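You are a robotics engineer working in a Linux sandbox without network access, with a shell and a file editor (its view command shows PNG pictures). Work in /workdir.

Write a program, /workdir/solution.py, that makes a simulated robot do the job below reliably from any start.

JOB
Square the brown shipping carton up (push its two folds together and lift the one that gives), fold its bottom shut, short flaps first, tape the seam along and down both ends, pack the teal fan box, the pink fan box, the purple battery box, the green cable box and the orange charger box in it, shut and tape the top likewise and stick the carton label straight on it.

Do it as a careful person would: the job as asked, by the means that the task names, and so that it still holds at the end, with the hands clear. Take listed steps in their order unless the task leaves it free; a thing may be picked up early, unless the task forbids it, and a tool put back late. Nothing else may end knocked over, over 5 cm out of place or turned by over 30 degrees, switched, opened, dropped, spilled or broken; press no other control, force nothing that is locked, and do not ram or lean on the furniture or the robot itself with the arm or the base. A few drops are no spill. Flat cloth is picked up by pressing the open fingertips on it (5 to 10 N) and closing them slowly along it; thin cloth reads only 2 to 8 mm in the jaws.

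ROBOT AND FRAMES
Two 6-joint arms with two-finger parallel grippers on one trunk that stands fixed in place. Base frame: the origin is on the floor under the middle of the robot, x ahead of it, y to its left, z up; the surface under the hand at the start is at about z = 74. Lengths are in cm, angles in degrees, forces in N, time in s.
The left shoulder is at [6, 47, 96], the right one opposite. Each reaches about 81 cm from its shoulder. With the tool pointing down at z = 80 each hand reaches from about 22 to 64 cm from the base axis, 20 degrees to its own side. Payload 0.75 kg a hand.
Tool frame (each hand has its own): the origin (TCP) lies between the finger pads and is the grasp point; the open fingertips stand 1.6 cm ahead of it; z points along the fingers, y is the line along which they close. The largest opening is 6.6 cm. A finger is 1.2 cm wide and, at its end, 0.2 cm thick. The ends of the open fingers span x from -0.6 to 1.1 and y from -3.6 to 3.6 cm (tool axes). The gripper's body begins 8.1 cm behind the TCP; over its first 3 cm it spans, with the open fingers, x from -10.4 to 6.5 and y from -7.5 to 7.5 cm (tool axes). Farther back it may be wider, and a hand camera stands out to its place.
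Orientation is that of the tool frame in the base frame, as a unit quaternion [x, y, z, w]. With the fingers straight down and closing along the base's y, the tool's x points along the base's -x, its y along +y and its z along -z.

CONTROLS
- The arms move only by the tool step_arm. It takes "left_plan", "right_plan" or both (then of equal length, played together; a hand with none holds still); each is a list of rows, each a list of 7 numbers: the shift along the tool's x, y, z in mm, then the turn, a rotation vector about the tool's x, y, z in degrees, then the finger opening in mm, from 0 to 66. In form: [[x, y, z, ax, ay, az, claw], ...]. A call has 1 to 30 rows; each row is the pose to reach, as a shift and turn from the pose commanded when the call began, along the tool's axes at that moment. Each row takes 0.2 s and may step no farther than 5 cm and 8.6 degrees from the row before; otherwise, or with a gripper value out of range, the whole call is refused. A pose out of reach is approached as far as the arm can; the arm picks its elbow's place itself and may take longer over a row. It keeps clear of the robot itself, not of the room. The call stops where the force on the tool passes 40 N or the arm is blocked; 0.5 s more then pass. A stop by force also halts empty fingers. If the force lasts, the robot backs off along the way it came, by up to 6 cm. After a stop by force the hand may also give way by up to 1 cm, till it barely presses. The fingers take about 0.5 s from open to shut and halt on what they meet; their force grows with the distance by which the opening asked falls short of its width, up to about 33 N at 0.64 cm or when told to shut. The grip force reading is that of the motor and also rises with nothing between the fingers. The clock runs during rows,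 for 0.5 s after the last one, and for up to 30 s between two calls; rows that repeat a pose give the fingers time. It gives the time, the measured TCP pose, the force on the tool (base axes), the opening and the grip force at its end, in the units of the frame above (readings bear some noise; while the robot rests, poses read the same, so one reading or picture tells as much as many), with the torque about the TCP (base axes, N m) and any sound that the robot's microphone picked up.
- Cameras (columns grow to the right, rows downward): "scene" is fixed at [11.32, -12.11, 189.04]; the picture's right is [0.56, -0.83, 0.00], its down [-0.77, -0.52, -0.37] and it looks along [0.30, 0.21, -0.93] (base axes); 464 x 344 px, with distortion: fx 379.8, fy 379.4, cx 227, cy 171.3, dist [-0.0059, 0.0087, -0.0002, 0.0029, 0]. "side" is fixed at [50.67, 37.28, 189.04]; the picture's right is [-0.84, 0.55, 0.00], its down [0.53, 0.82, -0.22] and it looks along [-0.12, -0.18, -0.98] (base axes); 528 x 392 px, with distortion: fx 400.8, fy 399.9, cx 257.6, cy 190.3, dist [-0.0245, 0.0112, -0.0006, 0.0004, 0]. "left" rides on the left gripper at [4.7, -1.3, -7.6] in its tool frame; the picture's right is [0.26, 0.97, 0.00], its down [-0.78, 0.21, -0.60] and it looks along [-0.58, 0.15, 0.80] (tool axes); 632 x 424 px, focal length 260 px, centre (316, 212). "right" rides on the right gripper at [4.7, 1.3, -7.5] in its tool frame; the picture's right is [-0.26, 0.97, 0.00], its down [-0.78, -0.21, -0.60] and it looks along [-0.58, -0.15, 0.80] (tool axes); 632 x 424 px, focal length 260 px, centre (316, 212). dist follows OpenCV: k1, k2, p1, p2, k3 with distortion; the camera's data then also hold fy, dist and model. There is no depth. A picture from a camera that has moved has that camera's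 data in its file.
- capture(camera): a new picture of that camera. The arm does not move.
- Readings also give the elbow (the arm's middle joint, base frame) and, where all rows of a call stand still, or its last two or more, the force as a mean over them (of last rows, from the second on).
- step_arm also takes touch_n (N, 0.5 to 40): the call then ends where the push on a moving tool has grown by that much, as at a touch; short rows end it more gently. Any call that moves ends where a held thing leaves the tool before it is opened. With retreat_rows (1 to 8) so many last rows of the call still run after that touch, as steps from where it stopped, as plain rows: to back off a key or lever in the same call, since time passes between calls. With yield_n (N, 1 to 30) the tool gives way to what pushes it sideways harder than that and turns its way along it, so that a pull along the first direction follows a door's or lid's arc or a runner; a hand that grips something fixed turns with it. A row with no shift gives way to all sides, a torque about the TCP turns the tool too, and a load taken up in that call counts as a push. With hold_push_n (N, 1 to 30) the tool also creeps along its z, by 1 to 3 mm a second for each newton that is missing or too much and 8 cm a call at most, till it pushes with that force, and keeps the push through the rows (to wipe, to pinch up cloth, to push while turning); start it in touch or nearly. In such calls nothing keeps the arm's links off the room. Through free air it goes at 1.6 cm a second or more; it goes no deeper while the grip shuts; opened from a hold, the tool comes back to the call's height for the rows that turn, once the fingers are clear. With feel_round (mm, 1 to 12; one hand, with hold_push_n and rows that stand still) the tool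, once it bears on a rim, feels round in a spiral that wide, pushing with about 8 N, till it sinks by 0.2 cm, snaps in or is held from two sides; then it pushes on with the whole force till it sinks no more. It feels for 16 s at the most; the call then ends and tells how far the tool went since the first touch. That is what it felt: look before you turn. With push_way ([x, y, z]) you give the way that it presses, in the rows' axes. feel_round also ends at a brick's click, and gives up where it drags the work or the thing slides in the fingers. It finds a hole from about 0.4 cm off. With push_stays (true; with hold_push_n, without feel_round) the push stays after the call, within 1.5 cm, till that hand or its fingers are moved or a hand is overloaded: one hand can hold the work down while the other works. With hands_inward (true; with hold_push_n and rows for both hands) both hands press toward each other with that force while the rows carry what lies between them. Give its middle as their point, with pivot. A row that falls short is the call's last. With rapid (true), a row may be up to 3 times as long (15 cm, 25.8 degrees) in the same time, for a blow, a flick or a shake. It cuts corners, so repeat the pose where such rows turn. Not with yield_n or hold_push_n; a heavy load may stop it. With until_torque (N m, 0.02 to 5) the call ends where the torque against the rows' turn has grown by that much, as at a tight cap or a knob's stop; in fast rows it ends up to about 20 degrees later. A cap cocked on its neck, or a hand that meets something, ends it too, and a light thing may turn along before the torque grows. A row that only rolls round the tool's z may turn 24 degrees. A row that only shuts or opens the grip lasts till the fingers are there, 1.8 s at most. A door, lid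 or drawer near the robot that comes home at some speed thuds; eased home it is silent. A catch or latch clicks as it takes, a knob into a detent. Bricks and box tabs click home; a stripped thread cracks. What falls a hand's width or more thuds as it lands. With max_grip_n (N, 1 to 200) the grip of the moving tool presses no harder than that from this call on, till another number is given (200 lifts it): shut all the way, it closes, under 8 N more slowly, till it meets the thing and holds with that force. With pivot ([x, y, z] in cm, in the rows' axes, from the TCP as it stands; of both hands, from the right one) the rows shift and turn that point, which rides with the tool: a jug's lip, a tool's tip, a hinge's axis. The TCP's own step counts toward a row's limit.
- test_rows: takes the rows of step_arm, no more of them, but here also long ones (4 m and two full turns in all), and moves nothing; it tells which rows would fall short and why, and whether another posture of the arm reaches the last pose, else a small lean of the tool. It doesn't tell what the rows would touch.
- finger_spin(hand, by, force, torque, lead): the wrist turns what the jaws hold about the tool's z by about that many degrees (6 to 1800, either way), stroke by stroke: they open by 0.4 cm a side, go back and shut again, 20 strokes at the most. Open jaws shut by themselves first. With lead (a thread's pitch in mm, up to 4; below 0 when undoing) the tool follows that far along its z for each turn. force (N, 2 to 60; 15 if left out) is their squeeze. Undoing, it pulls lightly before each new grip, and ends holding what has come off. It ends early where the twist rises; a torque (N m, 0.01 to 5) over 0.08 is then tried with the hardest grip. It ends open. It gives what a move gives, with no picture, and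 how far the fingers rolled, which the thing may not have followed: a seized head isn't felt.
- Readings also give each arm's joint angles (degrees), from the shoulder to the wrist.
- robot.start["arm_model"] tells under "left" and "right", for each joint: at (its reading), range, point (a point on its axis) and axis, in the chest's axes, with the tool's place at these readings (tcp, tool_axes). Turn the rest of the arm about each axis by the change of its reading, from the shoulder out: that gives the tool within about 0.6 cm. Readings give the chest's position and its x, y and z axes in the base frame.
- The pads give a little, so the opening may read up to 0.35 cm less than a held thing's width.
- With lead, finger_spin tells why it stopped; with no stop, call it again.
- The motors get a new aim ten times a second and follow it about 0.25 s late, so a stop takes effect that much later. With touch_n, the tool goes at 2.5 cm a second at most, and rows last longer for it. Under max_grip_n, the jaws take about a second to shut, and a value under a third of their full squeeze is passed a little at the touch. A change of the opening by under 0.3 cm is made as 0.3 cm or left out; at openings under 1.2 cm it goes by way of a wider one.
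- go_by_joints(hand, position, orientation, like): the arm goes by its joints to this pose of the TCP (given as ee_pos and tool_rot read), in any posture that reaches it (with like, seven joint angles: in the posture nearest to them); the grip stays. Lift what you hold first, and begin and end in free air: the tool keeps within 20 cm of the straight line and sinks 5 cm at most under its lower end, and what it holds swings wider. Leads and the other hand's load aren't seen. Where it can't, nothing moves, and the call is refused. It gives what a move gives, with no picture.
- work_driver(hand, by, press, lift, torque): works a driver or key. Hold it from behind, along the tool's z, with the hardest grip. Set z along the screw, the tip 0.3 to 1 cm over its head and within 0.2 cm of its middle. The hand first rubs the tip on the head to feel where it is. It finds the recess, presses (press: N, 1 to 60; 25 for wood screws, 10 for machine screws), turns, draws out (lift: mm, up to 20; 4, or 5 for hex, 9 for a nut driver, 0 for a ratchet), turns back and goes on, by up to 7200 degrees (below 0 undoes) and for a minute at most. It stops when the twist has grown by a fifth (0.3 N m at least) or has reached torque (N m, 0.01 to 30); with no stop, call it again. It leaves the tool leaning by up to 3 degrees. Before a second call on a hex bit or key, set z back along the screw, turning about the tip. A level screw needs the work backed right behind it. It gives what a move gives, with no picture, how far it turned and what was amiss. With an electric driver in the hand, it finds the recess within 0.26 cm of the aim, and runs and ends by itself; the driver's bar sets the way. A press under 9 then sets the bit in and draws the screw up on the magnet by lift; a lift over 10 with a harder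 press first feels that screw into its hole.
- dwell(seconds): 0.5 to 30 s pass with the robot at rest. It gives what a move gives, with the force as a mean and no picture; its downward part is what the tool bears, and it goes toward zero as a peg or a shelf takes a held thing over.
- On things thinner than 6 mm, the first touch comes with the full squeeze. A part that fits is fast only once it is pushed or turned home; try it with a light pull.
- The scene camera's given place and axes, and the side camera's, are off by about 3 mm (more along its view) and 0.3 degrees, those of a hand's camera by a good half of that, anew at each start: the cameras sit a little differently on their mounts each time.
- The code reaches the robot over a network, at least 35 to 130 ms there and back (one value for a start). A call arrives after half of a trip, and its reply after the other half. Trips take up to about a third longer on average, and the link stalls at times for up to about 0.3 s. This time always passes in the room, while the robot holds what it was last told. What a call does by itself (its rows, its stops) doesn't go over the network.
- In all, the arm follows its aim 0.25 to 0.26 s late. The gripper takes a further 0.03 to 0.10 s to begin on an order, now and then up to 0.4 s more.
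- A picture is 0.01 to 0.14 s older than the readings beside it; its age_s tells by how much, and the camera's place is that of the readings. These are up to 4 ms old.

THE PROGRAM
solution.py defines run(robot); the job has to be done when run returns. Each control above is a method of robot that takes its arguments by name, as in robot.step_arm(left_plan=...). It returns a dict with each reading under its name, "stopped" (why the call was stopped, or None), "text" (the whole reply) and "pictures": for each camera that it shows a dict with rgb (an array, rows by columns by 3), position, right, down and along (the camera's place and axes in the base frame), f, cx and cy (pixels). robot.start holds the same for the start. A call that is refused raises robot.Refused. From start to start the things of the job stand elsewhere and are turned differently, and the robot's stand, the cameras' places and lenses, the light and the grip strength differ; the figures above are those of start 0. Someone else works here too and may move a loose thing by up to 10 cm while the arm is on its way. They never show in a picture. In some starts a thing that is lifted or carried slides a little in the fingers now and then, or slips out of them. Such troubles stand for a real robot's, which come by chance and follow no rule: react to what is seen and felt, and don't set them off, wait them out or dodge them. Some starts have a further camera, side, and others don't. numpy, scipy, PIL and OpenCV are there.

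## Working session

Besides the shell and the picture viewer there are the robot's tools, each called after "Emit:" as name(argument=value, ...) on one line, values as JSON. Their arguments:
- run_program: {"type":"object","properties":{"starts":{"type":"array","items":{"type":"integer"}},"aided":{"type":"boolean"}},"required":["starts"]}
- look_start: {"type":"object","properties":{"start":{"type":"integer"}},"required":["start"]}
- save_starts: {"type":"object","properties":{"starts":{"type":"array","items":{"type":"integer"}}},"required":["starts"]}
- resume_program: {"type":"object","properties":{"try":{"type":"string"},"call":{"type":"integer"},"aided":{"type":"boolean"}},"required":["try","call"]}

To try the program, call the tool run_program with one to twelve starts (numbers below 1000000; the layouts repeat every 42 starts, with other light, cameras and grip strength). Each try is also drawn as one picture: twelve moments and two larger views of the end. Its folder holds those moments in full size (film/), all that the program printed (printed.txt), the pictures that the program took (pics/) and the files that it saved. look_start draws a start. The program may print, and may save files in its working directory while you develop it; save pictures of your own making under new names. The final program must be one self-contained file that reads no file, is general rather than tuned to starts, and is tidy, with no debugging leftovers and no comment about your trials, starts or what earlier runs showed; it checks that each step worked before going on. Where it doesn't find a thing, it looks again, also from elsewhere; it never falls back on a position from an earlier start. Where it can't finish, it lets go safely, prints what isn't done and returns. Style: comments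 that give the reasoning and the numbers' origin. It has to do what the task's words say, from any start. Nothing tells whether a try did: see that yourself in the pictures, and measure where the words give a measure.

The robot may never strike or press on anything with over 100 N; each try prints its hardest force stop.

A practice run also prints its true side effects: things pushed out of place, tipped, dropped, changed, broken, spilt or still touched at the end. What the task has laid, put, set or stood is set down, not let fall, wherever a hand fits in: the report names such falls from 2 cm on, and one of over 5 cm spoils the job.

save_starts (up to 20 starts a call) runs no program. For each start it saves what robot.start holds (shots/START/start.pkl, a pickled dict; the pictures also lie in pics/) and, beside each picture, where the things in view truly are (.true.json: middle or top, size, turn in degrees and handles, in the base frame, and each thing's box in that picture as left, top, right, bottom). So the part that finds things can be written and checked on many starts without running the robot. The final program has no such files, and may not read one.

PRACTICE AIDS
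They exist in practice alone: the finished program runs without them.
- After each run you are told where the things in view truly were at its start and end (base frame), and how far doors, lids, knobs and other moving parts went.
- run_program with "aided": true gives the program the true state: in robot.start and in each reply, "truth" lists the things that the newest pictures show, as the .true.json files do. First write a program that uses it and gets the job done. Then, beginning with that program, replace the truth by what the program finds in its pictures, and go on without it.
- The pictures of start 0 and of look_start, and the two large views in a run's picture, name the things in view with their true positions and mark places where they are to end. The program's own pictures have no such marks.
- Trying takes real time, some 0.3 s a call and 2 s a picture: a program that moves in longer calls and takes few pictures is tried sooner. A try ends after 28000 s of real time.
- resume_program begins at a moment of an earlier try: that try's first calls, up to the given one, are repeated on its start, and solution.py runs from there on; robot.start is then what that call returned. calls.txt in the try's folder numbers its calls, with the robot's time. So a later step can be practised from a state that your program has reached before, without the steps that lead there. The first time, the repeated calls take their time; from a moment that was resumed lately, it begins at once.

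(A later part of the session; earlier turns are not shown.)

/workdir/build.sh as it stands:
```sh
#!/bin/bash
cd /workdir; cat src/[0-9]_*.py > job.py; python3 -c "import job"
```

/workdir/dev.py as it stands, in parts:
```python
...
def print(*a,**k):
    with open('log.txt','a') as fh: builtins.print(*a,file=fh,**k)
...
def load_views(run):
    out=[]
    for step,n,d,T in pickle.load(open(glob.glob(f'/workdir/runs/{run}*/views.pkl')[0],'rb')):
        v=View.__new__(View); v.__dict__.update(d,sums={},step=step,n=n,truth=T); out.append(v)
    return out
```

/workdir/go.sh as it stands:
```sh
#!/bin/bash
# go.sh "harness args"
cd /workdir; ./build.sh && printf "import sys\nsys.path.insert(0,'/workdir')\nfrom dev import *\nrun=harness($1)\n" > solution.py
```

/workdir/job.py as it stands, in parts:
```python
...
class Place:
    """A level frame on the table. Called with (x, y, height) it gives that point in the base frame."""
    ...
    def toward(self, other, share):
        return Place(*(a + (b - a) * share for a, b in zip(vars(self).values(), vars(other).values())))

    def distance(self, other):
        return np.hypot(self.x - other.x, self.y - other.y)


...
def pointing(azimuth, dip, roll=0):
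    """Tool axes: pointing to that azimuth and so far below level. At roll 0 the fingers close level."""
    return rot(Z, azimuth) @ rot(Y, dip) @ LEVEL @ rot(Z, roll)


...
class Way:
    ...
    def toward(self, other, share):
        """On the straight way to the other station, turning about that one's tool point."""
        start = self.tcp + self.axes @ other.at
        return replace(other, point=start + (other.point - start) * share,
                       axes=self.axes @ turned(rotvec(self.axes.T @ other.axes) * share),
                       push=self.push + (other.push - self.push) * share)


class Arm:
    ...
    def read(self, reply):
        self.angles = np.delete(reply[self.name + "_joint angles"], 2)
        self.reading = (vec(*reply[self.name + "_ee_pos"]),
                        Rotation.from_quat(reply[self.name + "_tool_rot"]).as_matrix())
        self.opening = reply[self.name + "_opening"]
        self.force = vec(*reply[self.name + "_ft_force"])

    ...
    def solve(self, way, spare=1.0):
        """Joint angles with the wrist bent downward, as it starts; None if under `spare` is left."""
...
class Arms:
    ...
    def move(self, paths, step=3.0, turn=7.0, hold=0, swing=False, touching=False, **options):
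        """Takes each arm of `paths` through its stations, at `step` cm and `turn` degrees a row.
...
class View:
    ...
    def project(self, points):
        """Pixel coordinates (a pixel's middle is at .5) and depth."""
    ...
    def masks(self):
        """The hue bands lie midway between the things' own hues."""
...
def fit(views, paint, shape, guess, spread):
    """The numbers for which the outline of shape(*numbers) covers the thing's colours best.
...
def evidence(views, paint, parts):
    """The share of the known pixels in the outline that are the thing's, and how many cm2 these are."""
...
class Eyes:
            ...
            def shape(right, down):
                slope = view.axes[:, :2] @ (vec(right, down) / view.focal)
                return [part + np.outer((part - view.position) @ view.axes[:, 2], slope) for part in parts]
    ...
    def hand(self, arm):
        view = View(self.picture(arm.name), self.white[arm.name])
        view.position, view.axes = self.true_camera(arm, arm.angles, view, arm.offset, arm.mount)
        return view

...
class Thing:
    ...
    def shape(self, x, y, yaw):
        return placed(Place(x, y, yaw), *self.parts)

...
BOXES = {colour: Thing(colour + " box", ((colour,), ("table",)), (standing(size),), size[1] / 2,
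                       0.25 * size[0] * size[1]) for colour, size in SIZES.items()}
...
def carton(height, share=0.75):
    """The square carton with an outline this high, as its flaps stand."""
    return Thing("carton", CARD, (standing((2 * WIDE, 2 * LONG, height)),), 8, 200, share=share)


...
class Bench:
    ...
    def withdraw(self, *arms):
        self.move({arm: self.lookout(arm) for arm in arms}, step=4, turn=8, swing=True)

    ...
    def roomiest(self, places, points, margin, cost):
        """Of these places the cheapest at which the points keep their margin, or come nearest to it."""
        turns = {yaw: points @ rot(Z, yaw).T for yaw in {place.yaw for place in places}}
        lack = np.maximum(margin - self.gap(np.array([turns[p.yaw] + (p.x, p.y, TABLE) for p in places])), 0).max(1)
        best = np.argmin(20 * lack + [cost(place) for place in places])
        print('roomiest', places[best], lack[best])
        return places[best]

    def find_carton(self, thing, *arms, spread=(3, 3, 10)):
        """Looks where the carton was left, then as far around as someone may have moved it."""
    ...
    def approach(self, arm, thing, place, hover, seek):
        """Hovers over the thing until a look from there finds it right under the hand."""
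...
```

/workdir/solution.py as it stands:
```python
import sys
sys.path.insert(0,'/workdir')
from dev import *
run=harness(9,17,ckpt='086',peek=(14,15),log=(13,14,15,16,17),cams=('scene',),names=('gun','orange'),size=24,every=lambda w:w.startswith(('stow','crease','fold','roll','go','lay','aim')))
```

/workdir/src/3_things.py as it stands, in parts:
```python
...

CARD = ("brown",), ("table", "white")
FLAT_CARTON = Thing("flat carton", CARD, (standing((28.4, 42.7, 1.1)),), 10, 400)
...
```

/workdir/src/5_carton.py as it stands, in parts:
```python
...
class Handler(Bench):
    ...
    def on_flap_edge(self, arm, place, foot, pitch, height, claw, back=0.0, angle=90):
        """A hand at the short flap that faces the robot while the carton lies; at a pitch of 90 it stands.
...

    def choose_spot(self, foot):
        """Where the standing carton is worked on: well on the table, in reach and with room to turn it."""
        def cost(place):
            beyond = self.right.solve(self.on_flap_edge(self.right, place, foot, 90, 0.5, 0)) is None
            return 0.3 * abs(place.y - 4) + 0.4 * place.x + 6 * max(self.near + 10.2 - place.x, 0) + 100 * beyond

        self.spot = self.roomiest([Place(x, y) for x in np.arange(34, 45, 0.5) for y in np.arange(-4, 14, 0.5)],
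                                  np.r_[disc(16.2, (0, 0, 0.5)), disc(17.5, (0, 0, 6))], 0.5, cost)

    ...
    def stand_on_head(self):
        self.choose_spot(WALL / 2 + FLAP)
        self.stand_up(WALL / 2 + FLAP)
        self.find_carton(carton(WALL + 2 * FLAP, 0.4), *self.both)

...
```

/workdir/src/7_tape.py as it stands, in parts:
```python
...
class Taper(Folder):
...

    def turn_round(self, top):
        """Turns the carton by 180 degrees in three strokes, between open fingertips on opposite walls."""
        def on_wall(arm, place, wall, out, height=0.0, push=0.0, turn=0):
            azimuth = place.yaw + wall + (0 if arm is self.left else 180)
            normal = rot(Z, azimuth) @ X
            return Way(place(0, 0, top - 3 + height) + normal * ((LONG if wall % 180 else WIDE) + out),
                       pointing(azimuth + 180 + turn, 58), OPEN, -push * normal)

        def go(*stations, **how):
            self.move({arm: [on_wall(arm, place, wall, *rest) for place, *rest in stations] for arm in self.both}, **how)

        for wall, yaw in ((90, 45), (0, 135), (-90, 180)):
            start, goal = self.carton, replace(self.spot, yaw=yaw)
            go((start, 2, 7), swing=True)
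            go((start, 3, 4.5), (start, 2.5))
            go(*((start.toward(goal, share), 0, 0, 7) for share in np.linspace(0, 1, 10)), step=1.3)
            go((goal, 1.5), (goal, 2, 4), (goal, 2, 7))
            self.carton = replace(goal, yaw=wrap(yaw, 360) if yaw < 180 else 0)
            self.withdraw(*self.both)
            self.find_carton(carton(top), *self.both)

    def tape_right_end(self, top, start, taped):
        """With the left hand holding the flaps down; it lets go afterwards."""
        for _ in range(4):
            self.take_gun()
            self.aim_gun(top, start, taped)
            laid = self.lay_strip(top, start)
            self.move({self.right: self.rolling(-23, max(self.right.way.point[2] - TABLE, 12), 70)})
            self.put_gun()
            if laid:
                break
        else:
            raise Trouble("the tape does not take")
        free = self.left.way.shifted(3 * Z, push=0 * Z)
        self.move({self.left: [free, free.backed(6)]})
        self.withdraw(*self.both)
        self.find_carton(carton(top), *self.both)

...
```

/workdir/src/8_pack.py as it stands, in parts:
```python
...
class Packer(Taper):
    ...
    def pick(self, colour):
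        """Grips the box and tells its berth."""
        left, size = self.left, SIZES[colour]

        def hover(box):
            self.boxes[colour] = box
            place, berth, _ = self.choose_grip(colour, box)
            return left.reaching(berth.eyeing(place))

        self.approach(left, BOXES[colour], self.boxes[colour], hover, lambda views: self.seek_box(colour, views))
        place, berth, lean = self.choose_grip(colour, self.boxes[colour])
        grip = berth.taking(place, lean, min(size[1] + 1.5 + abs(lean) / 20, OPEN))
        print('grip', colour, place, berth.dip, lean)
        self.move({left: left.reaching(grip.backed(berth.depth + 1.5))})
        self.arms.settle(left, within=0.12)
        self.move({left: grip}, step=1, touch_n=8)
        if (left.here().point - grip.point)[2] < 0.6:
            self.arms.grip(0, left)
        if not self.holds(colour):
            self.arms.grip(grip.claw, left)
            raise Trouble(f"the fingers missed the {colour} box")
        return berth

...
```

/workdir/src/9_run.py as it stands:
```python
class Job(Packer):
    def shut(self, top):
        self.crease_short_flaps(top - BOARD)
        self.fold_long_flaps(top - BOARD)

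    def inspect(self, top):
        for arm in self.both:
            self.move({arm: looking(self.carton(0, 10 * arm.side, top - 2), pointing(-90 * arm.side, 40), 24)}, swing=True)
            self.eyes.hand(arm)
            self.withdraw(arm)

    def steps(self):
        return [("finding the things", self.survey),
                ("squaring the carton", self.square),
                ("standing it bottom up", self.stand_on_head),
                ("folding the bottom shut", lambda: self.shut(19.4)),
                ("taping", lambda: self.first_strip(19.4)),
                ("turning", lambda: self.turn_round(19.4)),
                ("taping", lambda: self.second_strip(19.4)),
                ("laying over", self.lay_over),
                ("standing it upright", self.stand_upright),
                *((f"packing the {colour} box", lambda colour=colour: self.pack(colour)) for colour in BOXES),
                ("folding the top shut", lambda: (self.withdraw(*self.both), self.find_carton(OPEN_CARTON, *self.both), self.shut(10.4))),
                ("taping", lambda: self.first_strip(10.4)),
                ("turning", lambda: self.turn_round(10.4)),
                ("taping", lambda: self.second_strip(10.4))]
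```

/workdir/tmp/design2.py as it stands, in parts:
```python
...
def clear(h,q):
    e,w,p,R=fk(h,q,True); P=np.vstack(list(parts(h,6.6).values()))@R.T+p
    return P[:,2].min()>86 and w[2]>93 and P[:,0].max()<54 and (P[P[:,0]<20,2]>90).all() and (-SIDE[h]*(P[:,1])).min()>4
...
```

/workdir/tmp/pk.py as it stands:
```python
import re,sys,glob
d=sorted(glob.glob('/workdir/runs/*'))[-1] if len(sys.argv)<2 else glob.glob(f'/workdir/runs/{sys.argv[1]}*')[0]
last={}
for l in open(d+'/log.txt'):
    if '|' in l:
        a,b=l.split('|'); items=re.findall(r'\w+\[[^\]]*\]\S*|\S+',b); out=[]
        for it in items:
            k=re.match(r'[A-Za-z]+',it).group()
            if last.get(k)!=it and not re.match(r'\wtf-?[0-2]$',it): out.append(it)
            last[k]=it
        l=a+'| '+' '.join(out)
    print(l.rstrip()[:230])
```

```bash
cd /workdir; cat > tmp/dbg.py <<'E'
import sys; sys.path.insert(0,'/workdir')
from dev import *
import builtins
V=[v for v in load_views('102') if v.step==13]; v=V[0]
T=BOXES['orange']; g=Place(33.5,47.6,51.7)
x,y,yaw=fit([v],T.paint,T.shape,(g.x,g.y,g.yaw),(2,2,8)); builtins.print(x,y,yaw,evidence([v],T.paint,T.shape(x,y,yaw)),T.area)
im=Image.fromarray(v.rgb); d=ImageDraw.Draw(im)
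for p in v.project(T.shape(x,y,yaw)[0])[0]: d.point(tuple(p),fill=(255,0,255))
W=Image.new('RGB',(1264,424)); W.paste(im,(0,0)); W.paste(Image.fromarray(np.dstack([v.masks['orange'],v.masks['table'],v.masks['brown']]).astype(np.uint8)*255),(632,0)); W.save('tmp/a.png')
px=v.project(g(0,0,2)[None])[0][0].astype(int); builtins.print([np.round(h[px[1]-10:px[1]+11:5,px[0]-10:px[0]+11:5],2).tolist() for h in v.hsv])
E
python3 tmp/dbg.py
```

```text
33.5 47.6 51.7 (1.0, np.float64(0.7075908647772322)) 7.3500000000000005
[[[43.09000015258789, 62.86000061035156, 42.779998779296875, 41.38999938964844, 94.06999969482422], [43.41999816894531, 41.720001220703125, 41.56999969482422, 46.58000183105469, 44.08000183105469], [45.88999938964844, 45.83000183105469, 42.880001068115234, 53.91999816894531, 45.09000015258789], [51.290000915527344, 42.68000030517578, 42.959999084472656, 64.80000305175781, 46.09000015258789], [61.93000030517578, 53.959999084472656, 44.040000915527344, 77.68000030517578, 53.95000076293945]], [[0.15000000596046448, 0.07000000029802322, 0.23000000417232513, 0.25999999046325684, 0.009999999776482582], [0.20999999344348907, 0.25, 0.25, 0.12999999523162842, 0.14000000059604645], [0.1599999964237213, 0.18000000715255737, 0.23000000417232513, 0.07999999821186066, 0.10000000149011612], [0.14000000059604645, 0.20000000298023224, 0.2199999988079071, 0.05000000074505806, 0.11999999731779099], [0.05999999865889549, 0.09000000357627869, 0.20000000298023224, 0.029999999329447746, 0.07999999821186066]], [[1.100000023841858, 1.1399999856948853, 1.1200000047683716, 1.1299999952316284, 1.1299999952316284], [1.1200000047683716, 1.1299999952316284, 1.1200000047683716, 1.1299999952316284, 1.090000033378601], [1.1100000143051147, 1.1100000143051147, 1.1299999952316284, 1.1299999952316284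, 1.0800000429153442], [1.1299999952316284, 1.1299999952316284, 1.1299999952316284, 1.1299999952316284, 1.1100000143051147], [1.1299999952316284, 1.1299999952316284, 1.1299999952316284, 1.1399999856948853, 1.1299999952316284]]]
```

View /workdir/tmp/a.png

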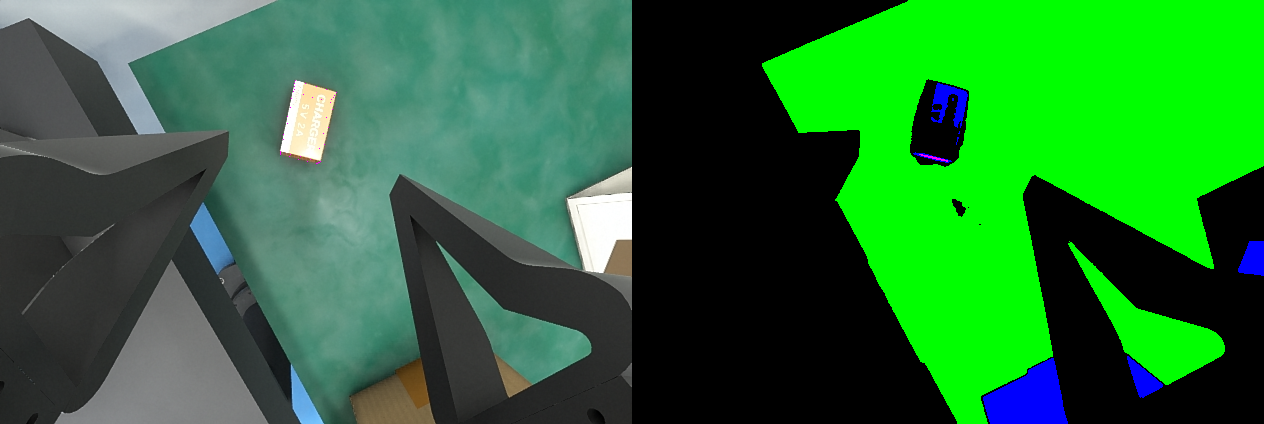

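```bash
cd /workdir; python3 - <<'E'
s=open('src/3_things.py').read()
s=s.replace('''CARD = ("brown",)''','''# From near by, over the dark table, a hand camera overexposes them, the orange one to a pale brown.
PALE_BOXES = {colour: replace(box, paint=(("brown" if colour == "orange" else colour, "white"), ("table",)))
              for colour, box in BOXES.items()}

CARD = ("brown",)''')
open('src/3_things.py','w').write(s)
s=open('src/8_pack.py').read()
s=s.replace("self.approach(left, BOXES[colour]","self.approach(left, PALE_BOXES[colour]")
open('src/8_pack.py','w').write(s)
E
./build.sh; sed -i "s/T=BOXES\['orange'\]/T=PALE_BOXES['orange']/; /^px=/d" tmp/dbg.py; python3 tmp/dbg.py
./go.sh "9,17,ckpt='086',peek=(14,15),log=(13,14,15,16,17),cams=('scene',),names=('gun','orange'),size=24,every=lambda w:w.startswith(('stow','crease','fold','roll','go','lay','aim'))"
```

```text
33.52153243069174 47.646037944832536 51.845644226933 (1.0, np.float64(39.68704673877784)) 7.3500000000000005
```

Emit:
resume_program(try="086_start13", call=247, aided=true)

```text
start 13: the program ran to its end; ended at 567 s after 126 calls; force stops 0; side effects: set carton left top is still touched; set carton right top is still touched; picture: runs/103_start13/film.png
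truly, at the start (base frame, cm): brown shipping carton middle [31.7, 21.4, 74.2], turned -85.0 degrees; teal fan box middle [54.3, 35.9, 77.3], turned 176.0 degrees; brown shipping carton inside top [27.3, 21.0, 83.3], turned -85.0 degrees; pink fan box middle [52.5, 50.7, 77.3], turned -108.0 degrees; purple battery box middle [24.6, 47.3, 75.2], turned 79.0 degrees; green cable box middle [35.6, 38.8, 75.2], turned -166.0 degrees; orange charger box middle [32.9, 48.0, 75.7], turned -128.0 degrees; carton label middle [59.6, -34.6, 81.5], turned -96.0 degrees; brown shipping carton back wall middle [33.1, 3.4, 75.2], turned to 178.0 degrees (shut 90.0, open 0.0); brown shipping carton back bottom flap middle [23.5, 2.7, 75.2], turned to 0.0 degrees (shut 90.0, open 0.0); brown shipping carton right wall middle [33.4, -0.1, 74.5], turned to 2.0 degrees (shut 90.0, open 0.0); brown shipping carton right bottom flap middle [24.2, -0.8, 74.5], turned to -0.0 degrees (shut 90.0, open 0.0); brown shipping carton back top flap middle [42.7, 4.2, 75.2], turned to 0.0 degrees (shut 90.0, open 0.0); brown shipping carton right top flap middle [42.6, 0.7, 74.5], turned to -0.0 degrees (shut 90.0, open 0.0); brown shipping carton front bottom flap middle [22.1, 20.6, 74.2], turned to 0.0 degrees (shut 90.0, open 0.0); brown shipping carton left wall middle [31.4, 24.9, 74.9], turned to 2.0 degrees (shut 90.0, open 0.0)
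truly, at the end (base frame, cm): brown shipping carton middle [22.7, 2.2, 79.2], turned 87.0 degrees; teal fan box middle [38.0, 2.2, 78.0], turned 87.0 degrees; brown shipping carton inside top [31.9, 1.7, 74.8], turned 87.0 degrees; pink fan box middle [25.9, 2.3, 78.0], turned 87.0 degrees; purple battery box middle [36.7, 1.3, 82.5], turned 174.0 degrees; green cable box middle [26.9, 1.9, 82.5], turned -2.0 degrees; orange charger box middle [32.3, 8.2, 76.4], turned -91.0 degrees; carton label middle [59.6, -34.6, 81.5], turned -96.0 degrees; brown shipping carton right top flap middle [32.5, 10.2, 82.8], turned to 103.6 degrees (shut 90.0, open 0.0); brown shipping carton right wall middle [32.6, 14.6, 79.2], turned to 88.1 degrees (shut 90.0, open 0.0); brown shipping carton left top flap middle [31.3, -6.2, 83.3], turned to 97.3 degrees (shut 90.0, open 0.0); brown shipping carton left wall middle [31.2, -10.7, 79.2], turned to 88.1 degrees (shut 90.0, open 0.0); brown shipping carton right bottom flap middle [32.5, 10.1, 74.5], turned to 89.8 degrees (shut 90.0, open 0.0); brown shipping carton front top flap middle [22.7, 2.2, 88.9], turned to -0.5 degrees (shut 90.0, open 0.0); brown shipping carton back top flap middle [41.2, 1.7, 88.9], turned to -1.3 degrees (shut 90.0, open 0.0); brown shipping carton back wall middle [41.1, 1.7, 79.2], turned to 91.9 degrees (shut 90.0, open 0.0)
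truly, parts that move: brown shipping carton back wall turns from 90 (shut) to 0 (open) degrees: 178 at the start, 91.9 to 178 on the way, 91.9 at the end; brown shipping carton back bottom flap turns from 90 (shut) to 0 (open) degrees: 0 at the start, 0 to 90.1 on the way, 90.1 at the end; brown shipping carton right wall turns from 90 (shut) to 0 (open) degrees: 2 at the start, 2 to 88.1 on the way, 88.1 at the end; brown shipping carton right bottom flap turns from 90 (shut) to 0 (open) degrees: -0 at the start, -0 to 89.9 on the way, 89.8 at the end; brown shipping carton back top flap turns from 90 (shut) to 0 (open) degrees: 0 at the start, -1.3 to 0 on the way, -1.3 at the end; brown shipping carton right top flap turns from 90 (shut) to 0 (open) degrees: -0 at the start, -0 to 105.7 on the way, 103.6 at the end; brown shipping carton front bottom flap turns from 90 (shut) to 0 (open) degrees: 0 at the start, 0 to 90.1 on the way, 90.1 at the end; brown shipping carton left wall turns from 90 (shut) to 0 (open) degrees: 2 at the start, 2 to 88.1 on the way, 88.1 at the end
```

```bash
cd /workdir; grep approach runs/103*/log.txt; python3 tmp/pk.py | sed -n '/== 12/,$p' | grep -v "'heard': 'rip" | cut -c1-200 | head -120
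```

```text
approach teal box [54.7 35.3 -4.2] [55.1 35.2 -3.5]
approach teal box [55.1 35.2 -3.5] [55.  35.2 -3.5]
approach pink box [53.3 50.2 71.8] [53.2 50.1 71.7]
approach purple box [25.  47.1 78. ] [25.2 46.9 79.3]
approach green box [36.1 38.3 12.3] [36.  38.4 13. ]
approach orange box [33.5 47.6 51.7] [33.5 47.6 51.8]
   ! 373 {'right hand out of reach, approached as far as the arm can': "row 5 (row 5: the arm would meet the robot's body; short by 0.5 cm and"}
FAILED in 14 call 374 Trouble('the arm was stopped: right hand out of reach, approached as far as the arm can') ['<lambda>:1530', 'shut:1511', 'fold_long_flaps:1183', 'move:298']
== 12 packing the green box: call 338 t=523 cpu=0 carton 32.2 2.0 -4 |
approach orange box [33.5 47.6 51.7] [33.5 47.6 51.8]
grip orange Place(x=np.float64(33.50154988733361), y=np.float64(47.649950485740035), yaw=np.float64(231.7482679478591)) 120 0
#350 stow:1485 L e[-0.2 0.0 -0.6] F[-3 5 -3] o4.0 | orange[32.0 7.2 97.0]-94/31
#351 stow:1486 L e[0.4 -0.1 0.1] F[0 -1 2] o4.0 | orange[32.6 9.0 86.1]-94/32
#352 stow:1487 L e[-0.1 -0.0 0.1] F[0 -0 2] o4.0 | orange[32.1 9.1 79.6]-94/32
#353 stow:1488 L e[0.0 -0.0 0.4] F[-2 2 7] o4.0 | orange[32.3 9.1 78.1]-94/32
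#354 stow:1489 L e[0.2 -0.1 0.4] F[-1 1 10] o4.9 | C[22.8 2.2 79.2]87/90 orange[32.4 8.2 76.4]-91/0
#355 stow:1490 L e[-0.1 0.3 -0.4] F[-0 -1 -2] o4.9 | C[22.7 2.2 79.2]87/90 orange[32.3 8.2 76.4]-91/0
#356 stow:1491 L e[0.1 0.1 -0.4] F[0 -0 -3] o4.9 |
== 13 packing the orange box: call 356 t=548 cpu=0 carton 32.2 1.9 -4 |
#363 crease_short_flaps:1152 L e[0.1 -0.0 0.2] F[1 -0 2] o0.0 R e[0.1 0.0 0.1] F[-0 0 1] o0.0 |
#365 crease_short_flaps:1153 L e[-0.0 -0.3 0.3] F[2 -3 9] o0.0 R e[0.2 0.1 0.3] F[0 1 5] o0.0 | ltf106 rtf106
#368 crease_short_flaps:1156 L e[-0.4 0.2 -0.9] F[-0 -1 -4] o0.0 R e[-0.1 -0.0 -0.5] F[1 1 -3] o0.0 | ltf61 rtf61
#370 fold_long_flaps:1180 L e[0.1 -0.0 0.2] F[1 -0 2] o0.0 R e[0.3 0.1 0.6] F[3 3 -1] o6.6 |
#372 fold_long_flaps:1181 L e[0.2 -0.0 -0.0] F[2 -1 2] o0.0 R e[0.1 -0.4 -0.1] F[-2 -3 1] o6.6 |
   ! 373 {'right hand out of reach, approached as far as the arm can': "row 5 (row 5: the arm would meet the robot's body; short by 0.5 cm and"}
#374 fold_long_flaps:1183 L e[0.0 0.0 0.0] F[-2 -0 6] o0.0 R e[0.0 0.0 0.0] F[-1 -2 6] o6.6 | ltf97 rtf104
FAILED in 14 call 374 Trouble('the arm was stopped: right hand out of reach, approached as far as the arm can') ['<lambda>:1530', 'shut:1511', 'fold_long_flaps:1183', 'move:298']
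```

```bash
cd /workdir; python3 - <<'E'
s=open('src/7_tape.py').read()
a=s.index("    def turn_round"); b=s.index("    def tape_right_end")
s=s[:a]+s[b:]
open('src/7_tape.py','w').write(s)
s=open('src/5_carton.py').read()
s+='''
    def shove(self, top, goal, wall=90):
        """Slides the standing carton between open fingertips, the left ones on the wall that faces `wall`."""
        start = self.carton

        def on_wall(arm, place, out, height=0.0, push=0.0):
            azimuth = place.yaw + wall + (0 if arm is self.left else 180)
            normal = rot(Z, azimuth) @ X
            return Way(place(0, 0, top - 3 + height) + normal * ((LONG if wall % 180 else WIDE) + out),
                       pointing(azimuth + 180, 58), OPEN, -push * normal)

        def go(*stations, **how):
            self.move({arm: [on_wall(arm, *station) for station in stations] for arm in self.both}, **how)

        go((start, 2, 7), swing=True)
        go((start, 3, 4.5), (start, 2.5))
        go(*((start.toward(goal, share), 0, 0, 7) for share in np.linspace(0, 1, 10)), step=1.3)
        go((goal, 1.5), (goal, 2, 4), (goal, 2, 7))
        self.carton = goal
        self.withdraw(*self.both)

    def centre(self, thing, top):
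        """Finds the carton, and brings it back if it is off its spot."""
        self.withdraw(*self.both)
        self.find_carton(thing, *self.both)
        for _ in range(2):
            if self.carton.distance(self.spot) > 2 or abs(self.carton.yaw) > 6:
                self.shove(top, self.spot)
                self.find_carton(thing, *self.both)

    def turn_round(self, top):
        """By 180 degrees in three strokes, so that the other end faces the right hand."""
        for wall, yaw in ((90, 45), (0, 135), (-90, 180)):
            self.find_carton(carton(top), *self.both)
            self.shove(top, replace(self.spot, yaw=yaw), wall)
        self.carton = self.spot
        self.centre(carton(top), top)
'''
s=s.replace('''    def choose_spot(self, foot):
        """Where the standing carton is worked on: well on the table, in reach and with room to turn it."""
        def cost(place):
            beyond = self.right.solve(self.on_flap_edge(self.right, place, foot, 90, 0.5, 0)) is None
            return 0.3 * abs(place.y - 4) + 0.4 * place.x + 6 * max(self.near + 10.2 - place.x, 0) + 100 * beyond

        self.spot = self.roomiest([Place(x, y) for x in np.arange(34, 45, 0.5) for y in np.arange(-4, 14, 0.5)],
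''','''    def choose_spot(self, nearest, foot=None):
        """Where the standing carton is worked on: well on the table, in reach and with room to turn it."""
        def cost(place):
            beyond = bool(foot) and self.right.solve(self.on_flap_edge(self.right, place, foot, 90, 0.5, 0)) is None
            return 0.3 * abs(place.y - 4) + 0.4 * place.x + 6 * max(self.near + 10.2 - place.x, 0) + 100 * beyond

        self.spot = self.roomiest([Place(x, y) for x in np.arange(nearest, 45, 0.5) for y in np.arange(-4, 14, 0.5)],
''')
s=s.replace("self.choose_spot(WALL / 2 + FLAP)","self.choose_spot(34, WALL / 2 + FLAP)")
open('src/5_carton.py','w').write(s)
s=open('src/9_run.py').read()
s=s.replace("lambda: (self.withdraw(*self.both), self.find_carton(OPEN_CARTON, *self.both), self.shut(10.4))","self.shut_top")
s=s.replace('''    def inspect''','''    def shut_top(self):
        """The hands now work at the height of the robot's base plate, so the carton goes farther out."""
        self.boxes.clear()
        self.choose_spot(38.5)
        self.centre(OPEN_CARTON, 10.4)
        self.shut(10.4)

    def inspect''')
open('src/9_run.py','w').write(s)
E
./go.sh "14,17,ckpt='103',peek=(14,15),log=(13,14,15,16,17),cams=('scene',),names=('gun',),size=24,every=lambda w:w.startswith(('stow','crease','fold','roll','go','lay','aim'))"
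```

```text
(no output)
```

Emit:
resume_program(try="103_start13", call=356, aided=true)

```text
start 13: the program ran to its end; ended at 571 s after 37 calls; force stops 3, the hardest at 45 N; side effects: set carton right is still touched; set carton back is still touched; set carton left is still touched; picture: runs/104_start13/film.png
truly, at the start (base frame, cm): brown shipping carton middle [31.7, 21.4, 74.2], turned -85.0 degrees; teal fan box middle [54.3, 35.9, 77.3], turned 176.0 degrees; brown shipping carton inside top [27.3, 21.0, 83.3], turned -85.0 degrees; pink fan box middle [52.5, 50.7, 77.3], turned -108.0 degrees; purple battery box middle [24.6, 47.3, 75.2], turned 79.0 degrees; green cable box middle [35.6, 38.8, 75.2], turned -166.0 degrees; orange charger box middle [32.9, 48.0, 75.7], turned -128.0 degrees; carton label middle [59.6, -34.6, 81.5], turned -96.0 degrees; brown shipping carton back wall middle [33.1, 3.4, 75.2], turned to 178.0 degrees (shut 90.0, open 0.0); brown shipping carton back bottom flap middle [23.5, 2.7, 75.2], turned to 0.0 degrees (shut 90.0, open 0.0); brown shipping carton right wall middle [33.4, -0.1, 74.5], turned to 2.0 degrees (shut 90.0, open 0.0); brown shipping carton right bottom flap middle [24.2, -0.8, 74.5], turned to -0.0 degrees (shut 90.0, open 0.0); brown shipping carton back top flap middle [42.7, 4.2, 75.2], turned to 0.0 degrees (shut 90.0, open 0.0); brown shipping carton right top flap middle [42.6, 0.7, 74.5], turned to -0.0 degrees (shut 90.0, open 0.0); brown shipping carton front bottom flap middle [22.1, 20.6, 74.2], turned to 0.0 degrees (shut 90.0, open 0.0); brown shipping carton left wall middle [31.4, 24.9, 74.9], turned to 2.0 degrees (shut 90.0, open 0.0)
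truly, at the end (base frame, cm): brown shipping carton middle [36.4, 4.7, 88.1], turned 92.0 degrees; teal fan box middle [40.9, 2.4, 76.9], turned 91.0 degrees; pink fan box middle [52.5, 50.7, 77.3], turned -108.0 degrees; purple battery box middle [24.6, 47.3, 75.2], turned 79.0 degrees; green cable box middle [35.6, 38.8, 75.2], turned -166.0 degrees; orange charger box middle [32.9, 48.0, 75.7], turned -128.0 degrees; carton label middle [59.6, -34.6, 81.5], turned -96.0 degrees; brown shipping carton right wall middle [26.6, 17.0, 87.9], turned to 89.9 degrees (shut 90.0, open 0.0); brown shipping carton left wall middle [27.7, -8.3, 87.9], turned to 89.9 degrees (shut 90.0, open 0.0); brown shipping carton right bottom flap middle [26.7, 12.5, 92.8], turned to 87.2 degrees (shut 90.0, open 0.0); brown shipping carton left bottom flap middle [27.4, -3.8, 92.8], turned to 87.2 degrees (shut 90.0, open 0.0); brown shipping carton left top flap middle [27.9, -8.3, 78.7], turned to 0.8 degrees (shut 90.0, open 0.0); brown shipping carton right top flap middle [26.9, 16.9, 78.7], turned to 1.2 degrees (shut 90.0, open 0.0); brown shipping carton front bottom flap middle [33.0, 4.6, 96.5], turned to 43.3 degrees (shut 90.0, open 0.0); brown shipping carton front top flap middle [36.2, 4.7, 78.5], turned to 4.7 degrees (shut 90.0, open 0.0); brown shipping carton back bottom flap middle [21.2, 4.1, 96.0], turned to 47.1 degrees (shut 90.0, open 0.0)
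truly, parts that move: brown shipping carton back wall turns from 90 (shut) to 0 (open) degrees: 178 at the start, 90.1 to 178 on the way, 90.1 at the end; brown shipping carton back bottom flap turns from 90 (shut) to 0 (open) degrees: 0 at the start, 0 to 50 on the way, 47.1 at the end; brown shipping carton right wall turns from 90 (shut) to 0 (open) degrees: 2 at the start, 2 to 89.9 on the way, 89.9 at the end; brown shipping carton right bottom flap turns from 90 (shut) to 0 (open) degrees: -0 at the start, -0 to 90 on the way, 87.2 at the end; brown shipping carton back top flap turns from 90 (shut) to 0 (open) degrees: 0 at the start, 0 to 1.2 on the way, 0.3 at the end; brown shipping carton right top flap turns from 90 (shut) to 0 (open) degrees: -0 at the start, -0 to 2 on the way, 1.2 at the end; brown shipping carton front bottom flap turns from 90 (shut) to 0 (open) degrees: 0 at the start, 0 to 90.3 on the way, 43.3 at the end; brown shipping carton left wall turns from 90 (shut) to 0 (open) degrees: 2 at the start, 2 to 89.9 on the way, 89.9 at the end
```

```bash
cd /workdir; python3 tmp/pk.py | grep -v "'heard': 'rip" | cut -c1-200 | head -120
```

```text
resumed, hands off by 46.21 C[36.6 -3.3 88.1]89/91 bbf50 fbf52 ftf5 lbf88 ltf1 rbf88
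roomiest Place(x=np.float64(38.5), y=np.float64(4.0), yaw=0.0) 0.0
#365 go:1139 L e[-0.0 0.3 -0.4] F[0 -1 2] o6.6 R e[0.0 0.2 -0.2] F[0 1 2] o6.6 | C[36.6 -3.3 88.1]89/91 bbf50 fbf52 lbf88 rbf88
#367 go:1139 L e[0.1 -0.1 -0.1] F[1 0 2] o6.6 R e[0.1 -0.1 -0.1] F[2 -0 1] o6.6 | gun[37.2 -29.6 78.9]-50/90 roller[46.2 -40.4 73.7]1
#369 go:1139 L e[-0.3 -0.2 -0.0] F[-4 9 0] o6.6 R e[-0.6 0.2 -0.2] F[-5 -10 0] o6.6 | C[40.7 4.3 86.6]90/64 fbf44 ftf5 lbf87 rbf87
#371 go:1139 L e[-0.1 0.2 -0.2] F[-0 -0 -3] o6.6 R e[-0.3 -0.2 -0.6] F[0 0 -3] o6.6 | C[39.8 4.1 86.9]90/68 fbf42 ftf6
#378 go:1139 L e[0.2 -0.1 -0.3] F[0 -0 3] o6.6 R e[0.4 -0.0 0.1] F[0 0 2] o6.6 | C[39.8 4.1 86.9]90/69 bbf47
#380 go:1139 L e[0.0 -0.1 -0.1] F[0 0 3] o6.6 R e[0.0 -0.3 -0.3] F[-1 -1 0] o6.6 | C[36.8 4.1 88.1]90/91
#382 go:1139 L e[-0.6 -0.1 0.1] F[-4 8 1] o6.6 R e[-0.6 0.4 0.1] F[-4 -8 0] o6.6 | C[40.6 4.5 86.8]91/67 fbf41 ftf5
#384 go:1139 L e[-0.3 0.2 -0.1] F[0 -1 -3] o6.6 R e[-0.2 0.0 -0.5] F[0 -0 -2] o6.6 | C[36.9 4.5 88.1]90/91 fbf43 ftf6
#391 crease_short_flaps:1189 L e[-0.0 0.2 -0.1] F[1 -0 2] o0.0 R e[-0.2 -0.1 -0.1] F[0 -1 3] o0.0 |
   ! 392 {'stopped in row 12 (left hand)': 'the force on the tool passed its limit at 44 N (the readings are from '}
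#393 crease_short_flaps:1190 L e[0.0 0.0 0.0] F[3 -3 -1] o0.0 R e[0.0 0.0 0.0] F[3 3 -2] o0.0 | C[36.4 4.7 88.1]92/91 ftf5
FAILED in 14 call 393 Trouble('the arm was stopped: stopped in row 12 (left hand): the force on the tool passed its limit at 44 N (the readings are from after the stop); the commanded pose is now the 
```

```bash
cd /workdir; ./go.sh "9,17,ckpt='086',peek=(14,15),log=(14,15,16,17),cams=('scene',),names=('gun',),size=24,every=lambda w:w.startswith(('crease','fold','roll','go','lay','aim'))"
```

```text
(no output)
```

Emit:
resume_program(try="086_start13", call=247, aided=true)

```text
start 13: the program ran to its end; ended at 577 s after 143 calls; force stops 0; side effects: set carton left top is still touched; set carton right top is still touched; picture: runs/105_start13/film.png
truly, at the start (base frame, cm): brown shipping carton middle [31.7, 21.4, 74.2], turned -85.0 degrees; teal fan box middle [54.3, 35.9, 77.3], turned 176.0 degrees; brown shipping carton inside top [27.3, 21.0, 83.3], turned -85.0 degrees; pink fan box middle [52.5, 50.7, 77.3], turned -108.0 degrees; purple battery box middle [24.6, 47.3, 75.2], turned 79.0 degrees; green cable box middle [35.6, 38.8, 75.2], turned -166.0 degrees; orange charger box middle [32.9, 48.0, 75.7], turned -128.0 degrees; carton label middle [59.6, -34.6, 81.5], turned -96.0 degrees; brown shipping carton back wall middle [33.1, 3.4, 75.2], turned to 178.0 degrees (shut 90.0, open 0.0); brown shipping carton back bottom flap middle [23.5, 2.7, 75.2], turned to 0.0 degrees (shut 90.0, open 0.0); brown shipping carton right wall middle [33.4, -0.1, 74.5], turned to 2.0 degrees (shut 90.0, open 0.0); brown shipping carton right bottom flap middle [24.2, -0.8, 74.5], turned to -0.0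 degrees (shut 90.0, open 0.0); brown shipping carton back top flap middle [42.7, 4.2, 75.2], turned to 0.0 degrees (shut 90.0, open 0.0); brown shipping carton right top flap middle [42.6, 0.7, 74.5], turned to -0.0 degrees (shut 90.0, open 0.0); brown shipping carton front bottom flap middle [22.1, 20.6, 74.2], turned to 0.0 degrees (shut 90.0, open 0.0); brown shipping carton left wall middle [31.4, 24.9, 74.9], turned to 2.0 degrees (shut 90.0, open 0.0)
truly, at the end (base frame, cm): brown shipping carton middle [23.0, 4.2, 79.2], turned 88.0 degrees; teal fan box middle [38.2, 4.3, 78.0], turned 88.0 degrees; brown shipping carton inside top [32.1, 3.8, 74.8], turned 88.0 degrees; pink fan box middle [26.1, 4.5, 78.0], turned 88.0 degrees; purple battery box middle [37.1, 3.5, 82.5], turned 174.0 degrees; green cable box middle [27.1, 3.9, 82.5], turned -2.0 degrees; orange charger box middle [32.0, 10.4, 76.4], turned -95.0 degrees; carton label middle [59.6, -34.6, 81.5], turned -96.0 degrees; brown shipping carton right top flap middle [32.6, 12.4, 82.7], turned to 105.6 degrees (shut 90.0, open 0.0); brown shipping carton right wall middle [32.7, 16.8, 79.2], turned to 88.1 degrees (shut 90.0, open 0.0); brown shipping carton left top flap middle [31.7, -4.1, 82.9], turned to 103.2 degrees (shut 90.0, open 0.0); brown shipping carton left wall middle [31.6, -8.6, 79.2], turned to 88.1 degrees (shut 90.0, open 0.0); brown shipping carton right bottom flap middle [32.6, 12.2, 74.5], turned to 89.7 degrees (shut 90.0, open 0.0); brown shipping carton front top flap middle [22.9, 4.2, 88.9], turned to -1.2 degrees (shut 90.0, open 0.0); brown shipping carton back top flap middle [41.4, 4.0, 88.9], turned to -1.3 degrees (shut 90.0, open 0.0); brown shipping carton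 back wall middle [41.3, 4.0, 79.2], turned to 91.9 degrees (shut 90.0, open 0.0)
truly, parts that move: brown shipping carton back wall turns from 90 (shut) to 0 (open) degrees: 178 at the start, 91.9 to 178 on the way, 91.9 at the end; brown shipping carton back bottom flap turns from 90 (shut) to 0 (open) degrees: 0 at the start, 0 to 90.1 on the way, 90 at the end; brown shipping carton right wall turns from 90 (shut) to 0 (open) degrees: 2 at the start, 2 to 88.1 on the way, 88.1 at the end; brown shipping carton right bottom flap turns from 90 (shut) to 0 (open) degrees: -0 at the start, -0 to 89.9 on the way, 89.7 at the end; brown shipping carton back top flap turns from 90 (shut) to 0 (open) degrees: 0 at the start, -1.3 to 0 on the way, -1.3 at the end; brown shipping carton right top flap turns from 90 (shut) to 0 (open) degrees: -0 at the start, -0 to 105.6 on the way, 105.6 at the end; brown shipping carton front bottom flap turns from 90 (shut) to 0 (open) degrees: 0 at the start, 0 to 90.1 on the way, 90.1 at the end; brown shipping carton left wall turns from 90 (shut) to 0 (open) degrees: 2 at the start, 2 to 88.1 on the way, 88.1 at the end
```

```bash
cd /workdir; python3 tmp/pk.py | sed -n '/== 13/,$p' | grep -v "'heard': 'rip" | cut -c1-180 | head -120
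```

```text
== 13 packing the orange box: call 347 t=537 cpu=0 carton 32.2 1.9 -3 | C[22.7 2.2 79.2]87/90
roomiest Place(x=np.float64(38.5), y=np.float64(4.0), yaw=0.0) 0.0
#354 go:1139 L e[0.1 -0.1 0.0] F[0 -1 2] o6.6 R e[0.0 0.0 -0.1] F[1 0 2] o6.6 |
#356 go:1139 L e[0.0 0.0 0.0] F[1 -0 2] o6.6 R e[0.0 0.1 0.0] F[-0 0 2] o6.6 | gun[39.4 -28.6 76.9]10/0 roller[52.1 -26.4 69.3]11
#358 go:1139 L e[-0.4 -0.3 -0.0] F[-3 8 0] o6.6 R e[0.1 -0.1 -0.0] F[-3 -11 1] o6.6 | C[22.9 4.0 79.2]88/90
#360 go:1139 L e[-0.2 0.2 -0.3] F[0 -1 -3] o6.6 R e[0.0 0.0 -0.5] F[0 0 -3] o6.6 |
#367 go:1139 L e[0.1 0.1 -0.2] F[2 -0 2] o6.6 R e[0.0 0.1 0.0] F[0 0 1] o6.6 |
#369 go:1139 L e[-0.0 -0.1 -0.0] F[2 -0 2] o6.6 R e[0.0 -0.1 -0.2] F[-0 -1 2] o6.6 |
#371 go:1139 L e[-0.2 -0.2 0.0] F[-5 8 0] o6.6 R e[-0.1 -0.1 -0.0] F[-4 -10 2] o6.6 | C[23.0 4.2 79.2]88/90
#373 go:1139 L e[-0.1 0.2 -0.3] F[0 0 -3] o6.6 R e[-0.1 -0.3 -0.4] F[2 1 -3] o6.6 |
#380 crease_short_flaps:1189 L e[0.1 -0.1 -0.3] F[-0 0 2] o0.0 R e[0.2 -0.2 -0.1] F[0 -0 2] o0.0 |
#382 crease_short_flaps:1190 L e[0.2 -0.2 0.5] F[1 -1 5] o0.0 R e[0.3 0.1 0.4] F[1 0 6] o0.0 | ltf106 rtf104
#385 crease_short_flaps:1193 L e[-0.1 0.1 -0.1] F[0 1 -2] o0.0 R e[-0.0 -0.0 -0.6] F[1 1 -4] o0.0 | ltf61 rtf61
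#387 fold_long_flaps:1217 L e[0.0 -0.1 0.2] F[1 -1 2] o0.0 R e[0.1 0.0 0.4] F[3 3 -2] o6.6 |
#389 fold_long_flaps:1218 L e[0.1 -0.0 0.2] F[2 0 2] o0.0 R e[-0.0 -0.3 -0.2] F[-1 -4 1] o6.6 |
   ! 390 {'right hand out of reach, approached as far as the arm can': "row 6 (row 6: the arm would meet the robot's body; short by 0.9 cm and"}
#391 fold_long_flaps:1220 L e[0.0 0.0 0.0] F[1 -3 12] o0.0 R e[0.0 0.0 0.0] F[-0 -0 8] o6.6 | ltf103 rtf106
FAILED in 14 call 391 Trouble('the arm was stopped: right hand out of reach, approached as far as the arm can') ['shut_top:1534', 'shut:1527', 'fold_long_flaps:1220', 'move:298']
```

```bash
cd /workdir; python3 - <<'E'
s=open('src/5_carton.py').read()
s=s.replace('''        start = self.carton

        def on_wall(arm, place, out, height=0.0, push=0.0):''','''        start, squeeze = self.carton, 7 if self.boxes else 19

        def on_wall(arm, place, out, height=0.0, push=0.0):''')
s=s.replace("go(*((start.toward(goal, share), 0, 0, 7) for share in np.linspace(0, 1, 10)), step=1.3)","go(*((start.toward(goal, share), 0, 0, squeeze) for share in np.linspace(0, 1, 10)), step=1.3)")
open('src/5_carton.py','w').write(s)
E
./go.sh "9,17,ckpt='086',peek=(14,15),log=(14,15,16,17),cams=('scene',),names=('gun',),size=24,every=lambda w:w.startswith(('crease','fold','roll','go','lay','aim'))"
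```

```text
(no output)
```

Emit:
resume_program(try="086_start13", call=247, aided=true)

```text
start 13: the program ran to its end; ended at 576 s after 139 calls; force stops 0; side effects: set carton left top is still touched; set carton right top is still touched; picture: runs/106_start13/film.png
truly, at the start (base frame, cm): brown shipping carton middle [31.7, 21.4, 74.2], turned -85.0 degrees; teal fan box middle [54.3, 35.9, 77.3], turned 176.0 degrees; brown shipping carton inside top [27.3, 21.0, 83.3], turned -85.0 degrees; pink fan box middle [52.5, 50.7, 77.3], turned -108.0 degrees; purple battery box middle [24.6, 47.3, 75.2], turned 79.0 degrees; green cable box middle [35.6, 38.8, 75.2], turned -166.0 degrees; orange charger box middle [32.9, 48.0, 75.7], turned -128.0 degrees; carton label middle [59.6, -34.6, 81.5], turned -96.0 degrees; brown shipping carton back wall middle [33.1, 3.4, 75.2], turned to 178.0 degrees (shut 90.0, open 0.0); brown shipping carton back bottom flap middle [23.5, 2.7, 75.2], turned to 0.0 degrees (shut 90.0, open 0.0); brown shipping carton right wall middle [33.4, -0.1, 74.5], turned to 2.0 degrees (shut 90.0, open 0.0); brown shipping carton right bottom flap middle [24.2, -0.8, 74.5], turned to -0.0 degrees (shut 90.0, open 0.0); brown shipping carton back top flap middle [42.7, 4.2, 75.2], turned to 0.0 degrees (shut 90.0, open 0.0); brown shipping carton right top flap middle [42.6, 0.7, 74.5], turned to -0.0 degrees (shut 90.0, open 0.0); brown shipping carton front bottom flap middle [22.1, 20.6, 74.2], turned to 0.0 degrees (shut 90.0, open 0.0); brown shipping carton left wall middle [31.4, 24.9, 74.9], turned to 2.0 degrees (shut 90.0, open 0.0)
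truly, at the end (base frame, cm): brown shipping carton middle [22.8, 4.3, 79.2], turned 87.0 degrees; teal fan box middle [38.1, 4.3, 78.0], turned 87.0 degrees; brown shipping carton inside top [32.0, 3.9, 74.8], turned 87.0 degrees; pink fan box middle [26.0, 4.6, 78.0], turned 88.0 degrees; purple battery box middle [36.4, 3.7, 82.5], turned 177.0 degrees; green cable box middle [27.1, 3.9, 82.5], turned -2.0 degrees; orange charger box middle [32.0, 10.7, 76.4], turned -90.0 degrees; carton label middle [59.6, -34.6, 81.5], turned -96.0 degrees; brown shipping carton right top flap middle [32.5, 12.4, 82.7], turned to 105.5 degrees (shut 90.0, open 0.0); brown shipping carton right wall middle [32.6, 16.8, 79.2], turned to 88.1 degrees (shut 90.0, open 0.0); brown shipping carton left top flap middle [31.5, -4.0, 82.9], turned to 102.3 degrees (shut 90.0, open 0.0); brown shipping carton left wall middle [31.4, -8.5, 79.2], turned to 88.1 degrees (shut 90.0, open 0.0); brown shipping carton right bottom flap middle [32.5, 12.3, 74.5], turned to 89.7 degrees (shut 90.0, open 0.0); brown shipping carton front top flap middle [22.7, 4.3, 88.9], turned to -1.3 degrees (shut 90.0, open 0.0); brown shipping carton back top flap middle [41.3, 4.0, 88.9], turned to -1.2 degrees (shut 90.0, open 0.0); brown shipping carton back wall middle [41.2, 4.0, 79.2], turned to 91.9 degrees (shut 90.0, open 0.0)
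truly, parts that move: brown shipping carton back wall turns from 90 (shut) to 0 (open) degrees: 178 at the start, 91.9 to 178 on the way, 91.9 at the end; brown shipping carton back bottom flap turns from 90 (shut) to 0 (open) degrees: 0 at the start, 0 to 90.1 on the way, 90 at the end; brown shipping carton right wall turns from 90 (shut) to 0 (open) degrees: 2 at the start, 2 to 88.1 on the way, 88.1 at the end; brown shipping carton right bottom flap turns from 90 (shut) to 0 (open) degrees: -0 at the start, -0 to 89.9 on the way, 89.7 at the end; brown shipping carton back top flap turns from 90 (shut) to 0 (open) degrees: 0 at the start, -1.3 to 0 on the way, -1.2 at the end; brown shipping carton right top flap turns from 90 (shut) to 0 (open) degrees: -0 at the start, -0 to 105.7 on the way, 105.5 at the end; brown shipping carton front bottom flap turns from 90 (shut) to 0 (open) degrees: 0 at the start, 0 to 90.1 on the way, 90 at the end; brown shipping carton left wall turns from 90 (shut) to 0 (open) degrees: 2 at the start, 2 to 88.1 on the way, 88.1 at the end
```

```bash
cd /workdir; python3 tmp/pk.py | sed -n '/== 13/,$p' | grep -v "'heard': 'rip" | cut -c1-180 | head -120
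```

```text
== 13 packing the orange box: call 343 t=534 cpu=0 carton 32.2 1.9 -3 | C[22.7 2.2 79.2]87/90
roomiest Place(x=np.float64(38.5), y=np.float64(4.0), yaw=0.0) 0.0
#350 go:1139 L e[-0.1 0.1 -0.2] F[1 -1 2] o6.6 R e[-0.1 0.1 -0.2] F[0 0 2] o6.6 |
#352 go:1139 L e[0.2 0.2 -0.2] F[1 -0 1] o6.6 R e[0.2 0.0 0.2] F[0 -0 2] o6.6 | gun[39.4 -28.6 76.9]10/0 roller[52.1 -26.4 69.3]11
#354 go:1139 L e[-0.3 -0.2 -0.0] F[-5 22 1] o6.6 R e[-0.7 0.1 -0.2] F[-7 -27 3] o6.6 | C[22.8 4.3 79.2]87/90
#356 go:1139 L e[-0.2 -0.0 -0.4] F[-0 -0 -2] o6.6 R e[-0.1 -0.2 -0.6] F[1 1 -3] o6.6 |
#363 go:1139 L e[0.1 -0.0 -0.2] F[1 -0 2] o6.6 R e[-0.2 0.1 0.0] F[1 -1 2] o6.6 |
#365 go:1139 L e[0.1 0.1 -0.1] F[1 -0 2] o6.6 R e[-0.1 0.0 0.2] F[0 -0 1] o6.6 |
#367 go:1139 L e[-0.5 -0.2 -0.1] F[-5 22 1] o6.6 R e[-0.3 0.1 -0.3] F[-5 -25 3] o6.6 |
#369 go:1139 L e[-0.3 -0.0 -0.5] F[-0 -0 -4] o6.6 R e[0.1 -0.3 -0.6] F[0 -0 -3] o6.6 |
#376 crease_short_flaps:1189 L e[0.1 0.1 -0.3] F[-0 -1 2] o0.0 R e[-0.1 -0.2 -0.1] F[-0 1 2] o0.0 |
#378 crease_short_flaps:1190 L e[0.2 -0.3 0.4] F[-1 -1 9] o0.0 R e[-0.0 0.3 0.3] F[-0 1 6] o0.0 | ltf106 rtf106
#381 crease_short_flaps:1193 L e[0.0 -0.0 -0.6] F[-0 -0 -3] o0.0 R e[-0.2 0.2 -0.4] F[0 2 -3] o0.0 | ltf61 rtf61
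#383 fold_long_flaps:1217 L e[0.2 -0.2 0.2] F[1 -0 2] o0.0 R e[0.1 0.1 0.4] F[2 3 -1] o6.6 |
#385 fold_long_flaps:1218 L e[-0.0 0.0 0.0] F[-0 0 2] o0.0 R e[-0.1 -0.2 -0.2] F[-2 -2 2] o6.6 |
   ! 386 {'right hand out of reach, approached as far as the arm can': "row 6 (row 6: the arm would meet the robot's body; short by 1.1 cm and"}
#387 fold_long_flaps:1220 L e[0.0 0.0 0.0] F[-0 -1 10] o0.0 R e[0.0 0.0 0.0] F[-0 -1 7] o6.6 | ltf102 rtf106
FAILED in 14 call 387 Trouble('the arm was stopped: right hand out of reach, approached as far as the arm can') ['shut_top:1534', 'shut:1527', 'fold_long_flaps:1220', 'move:298']
```

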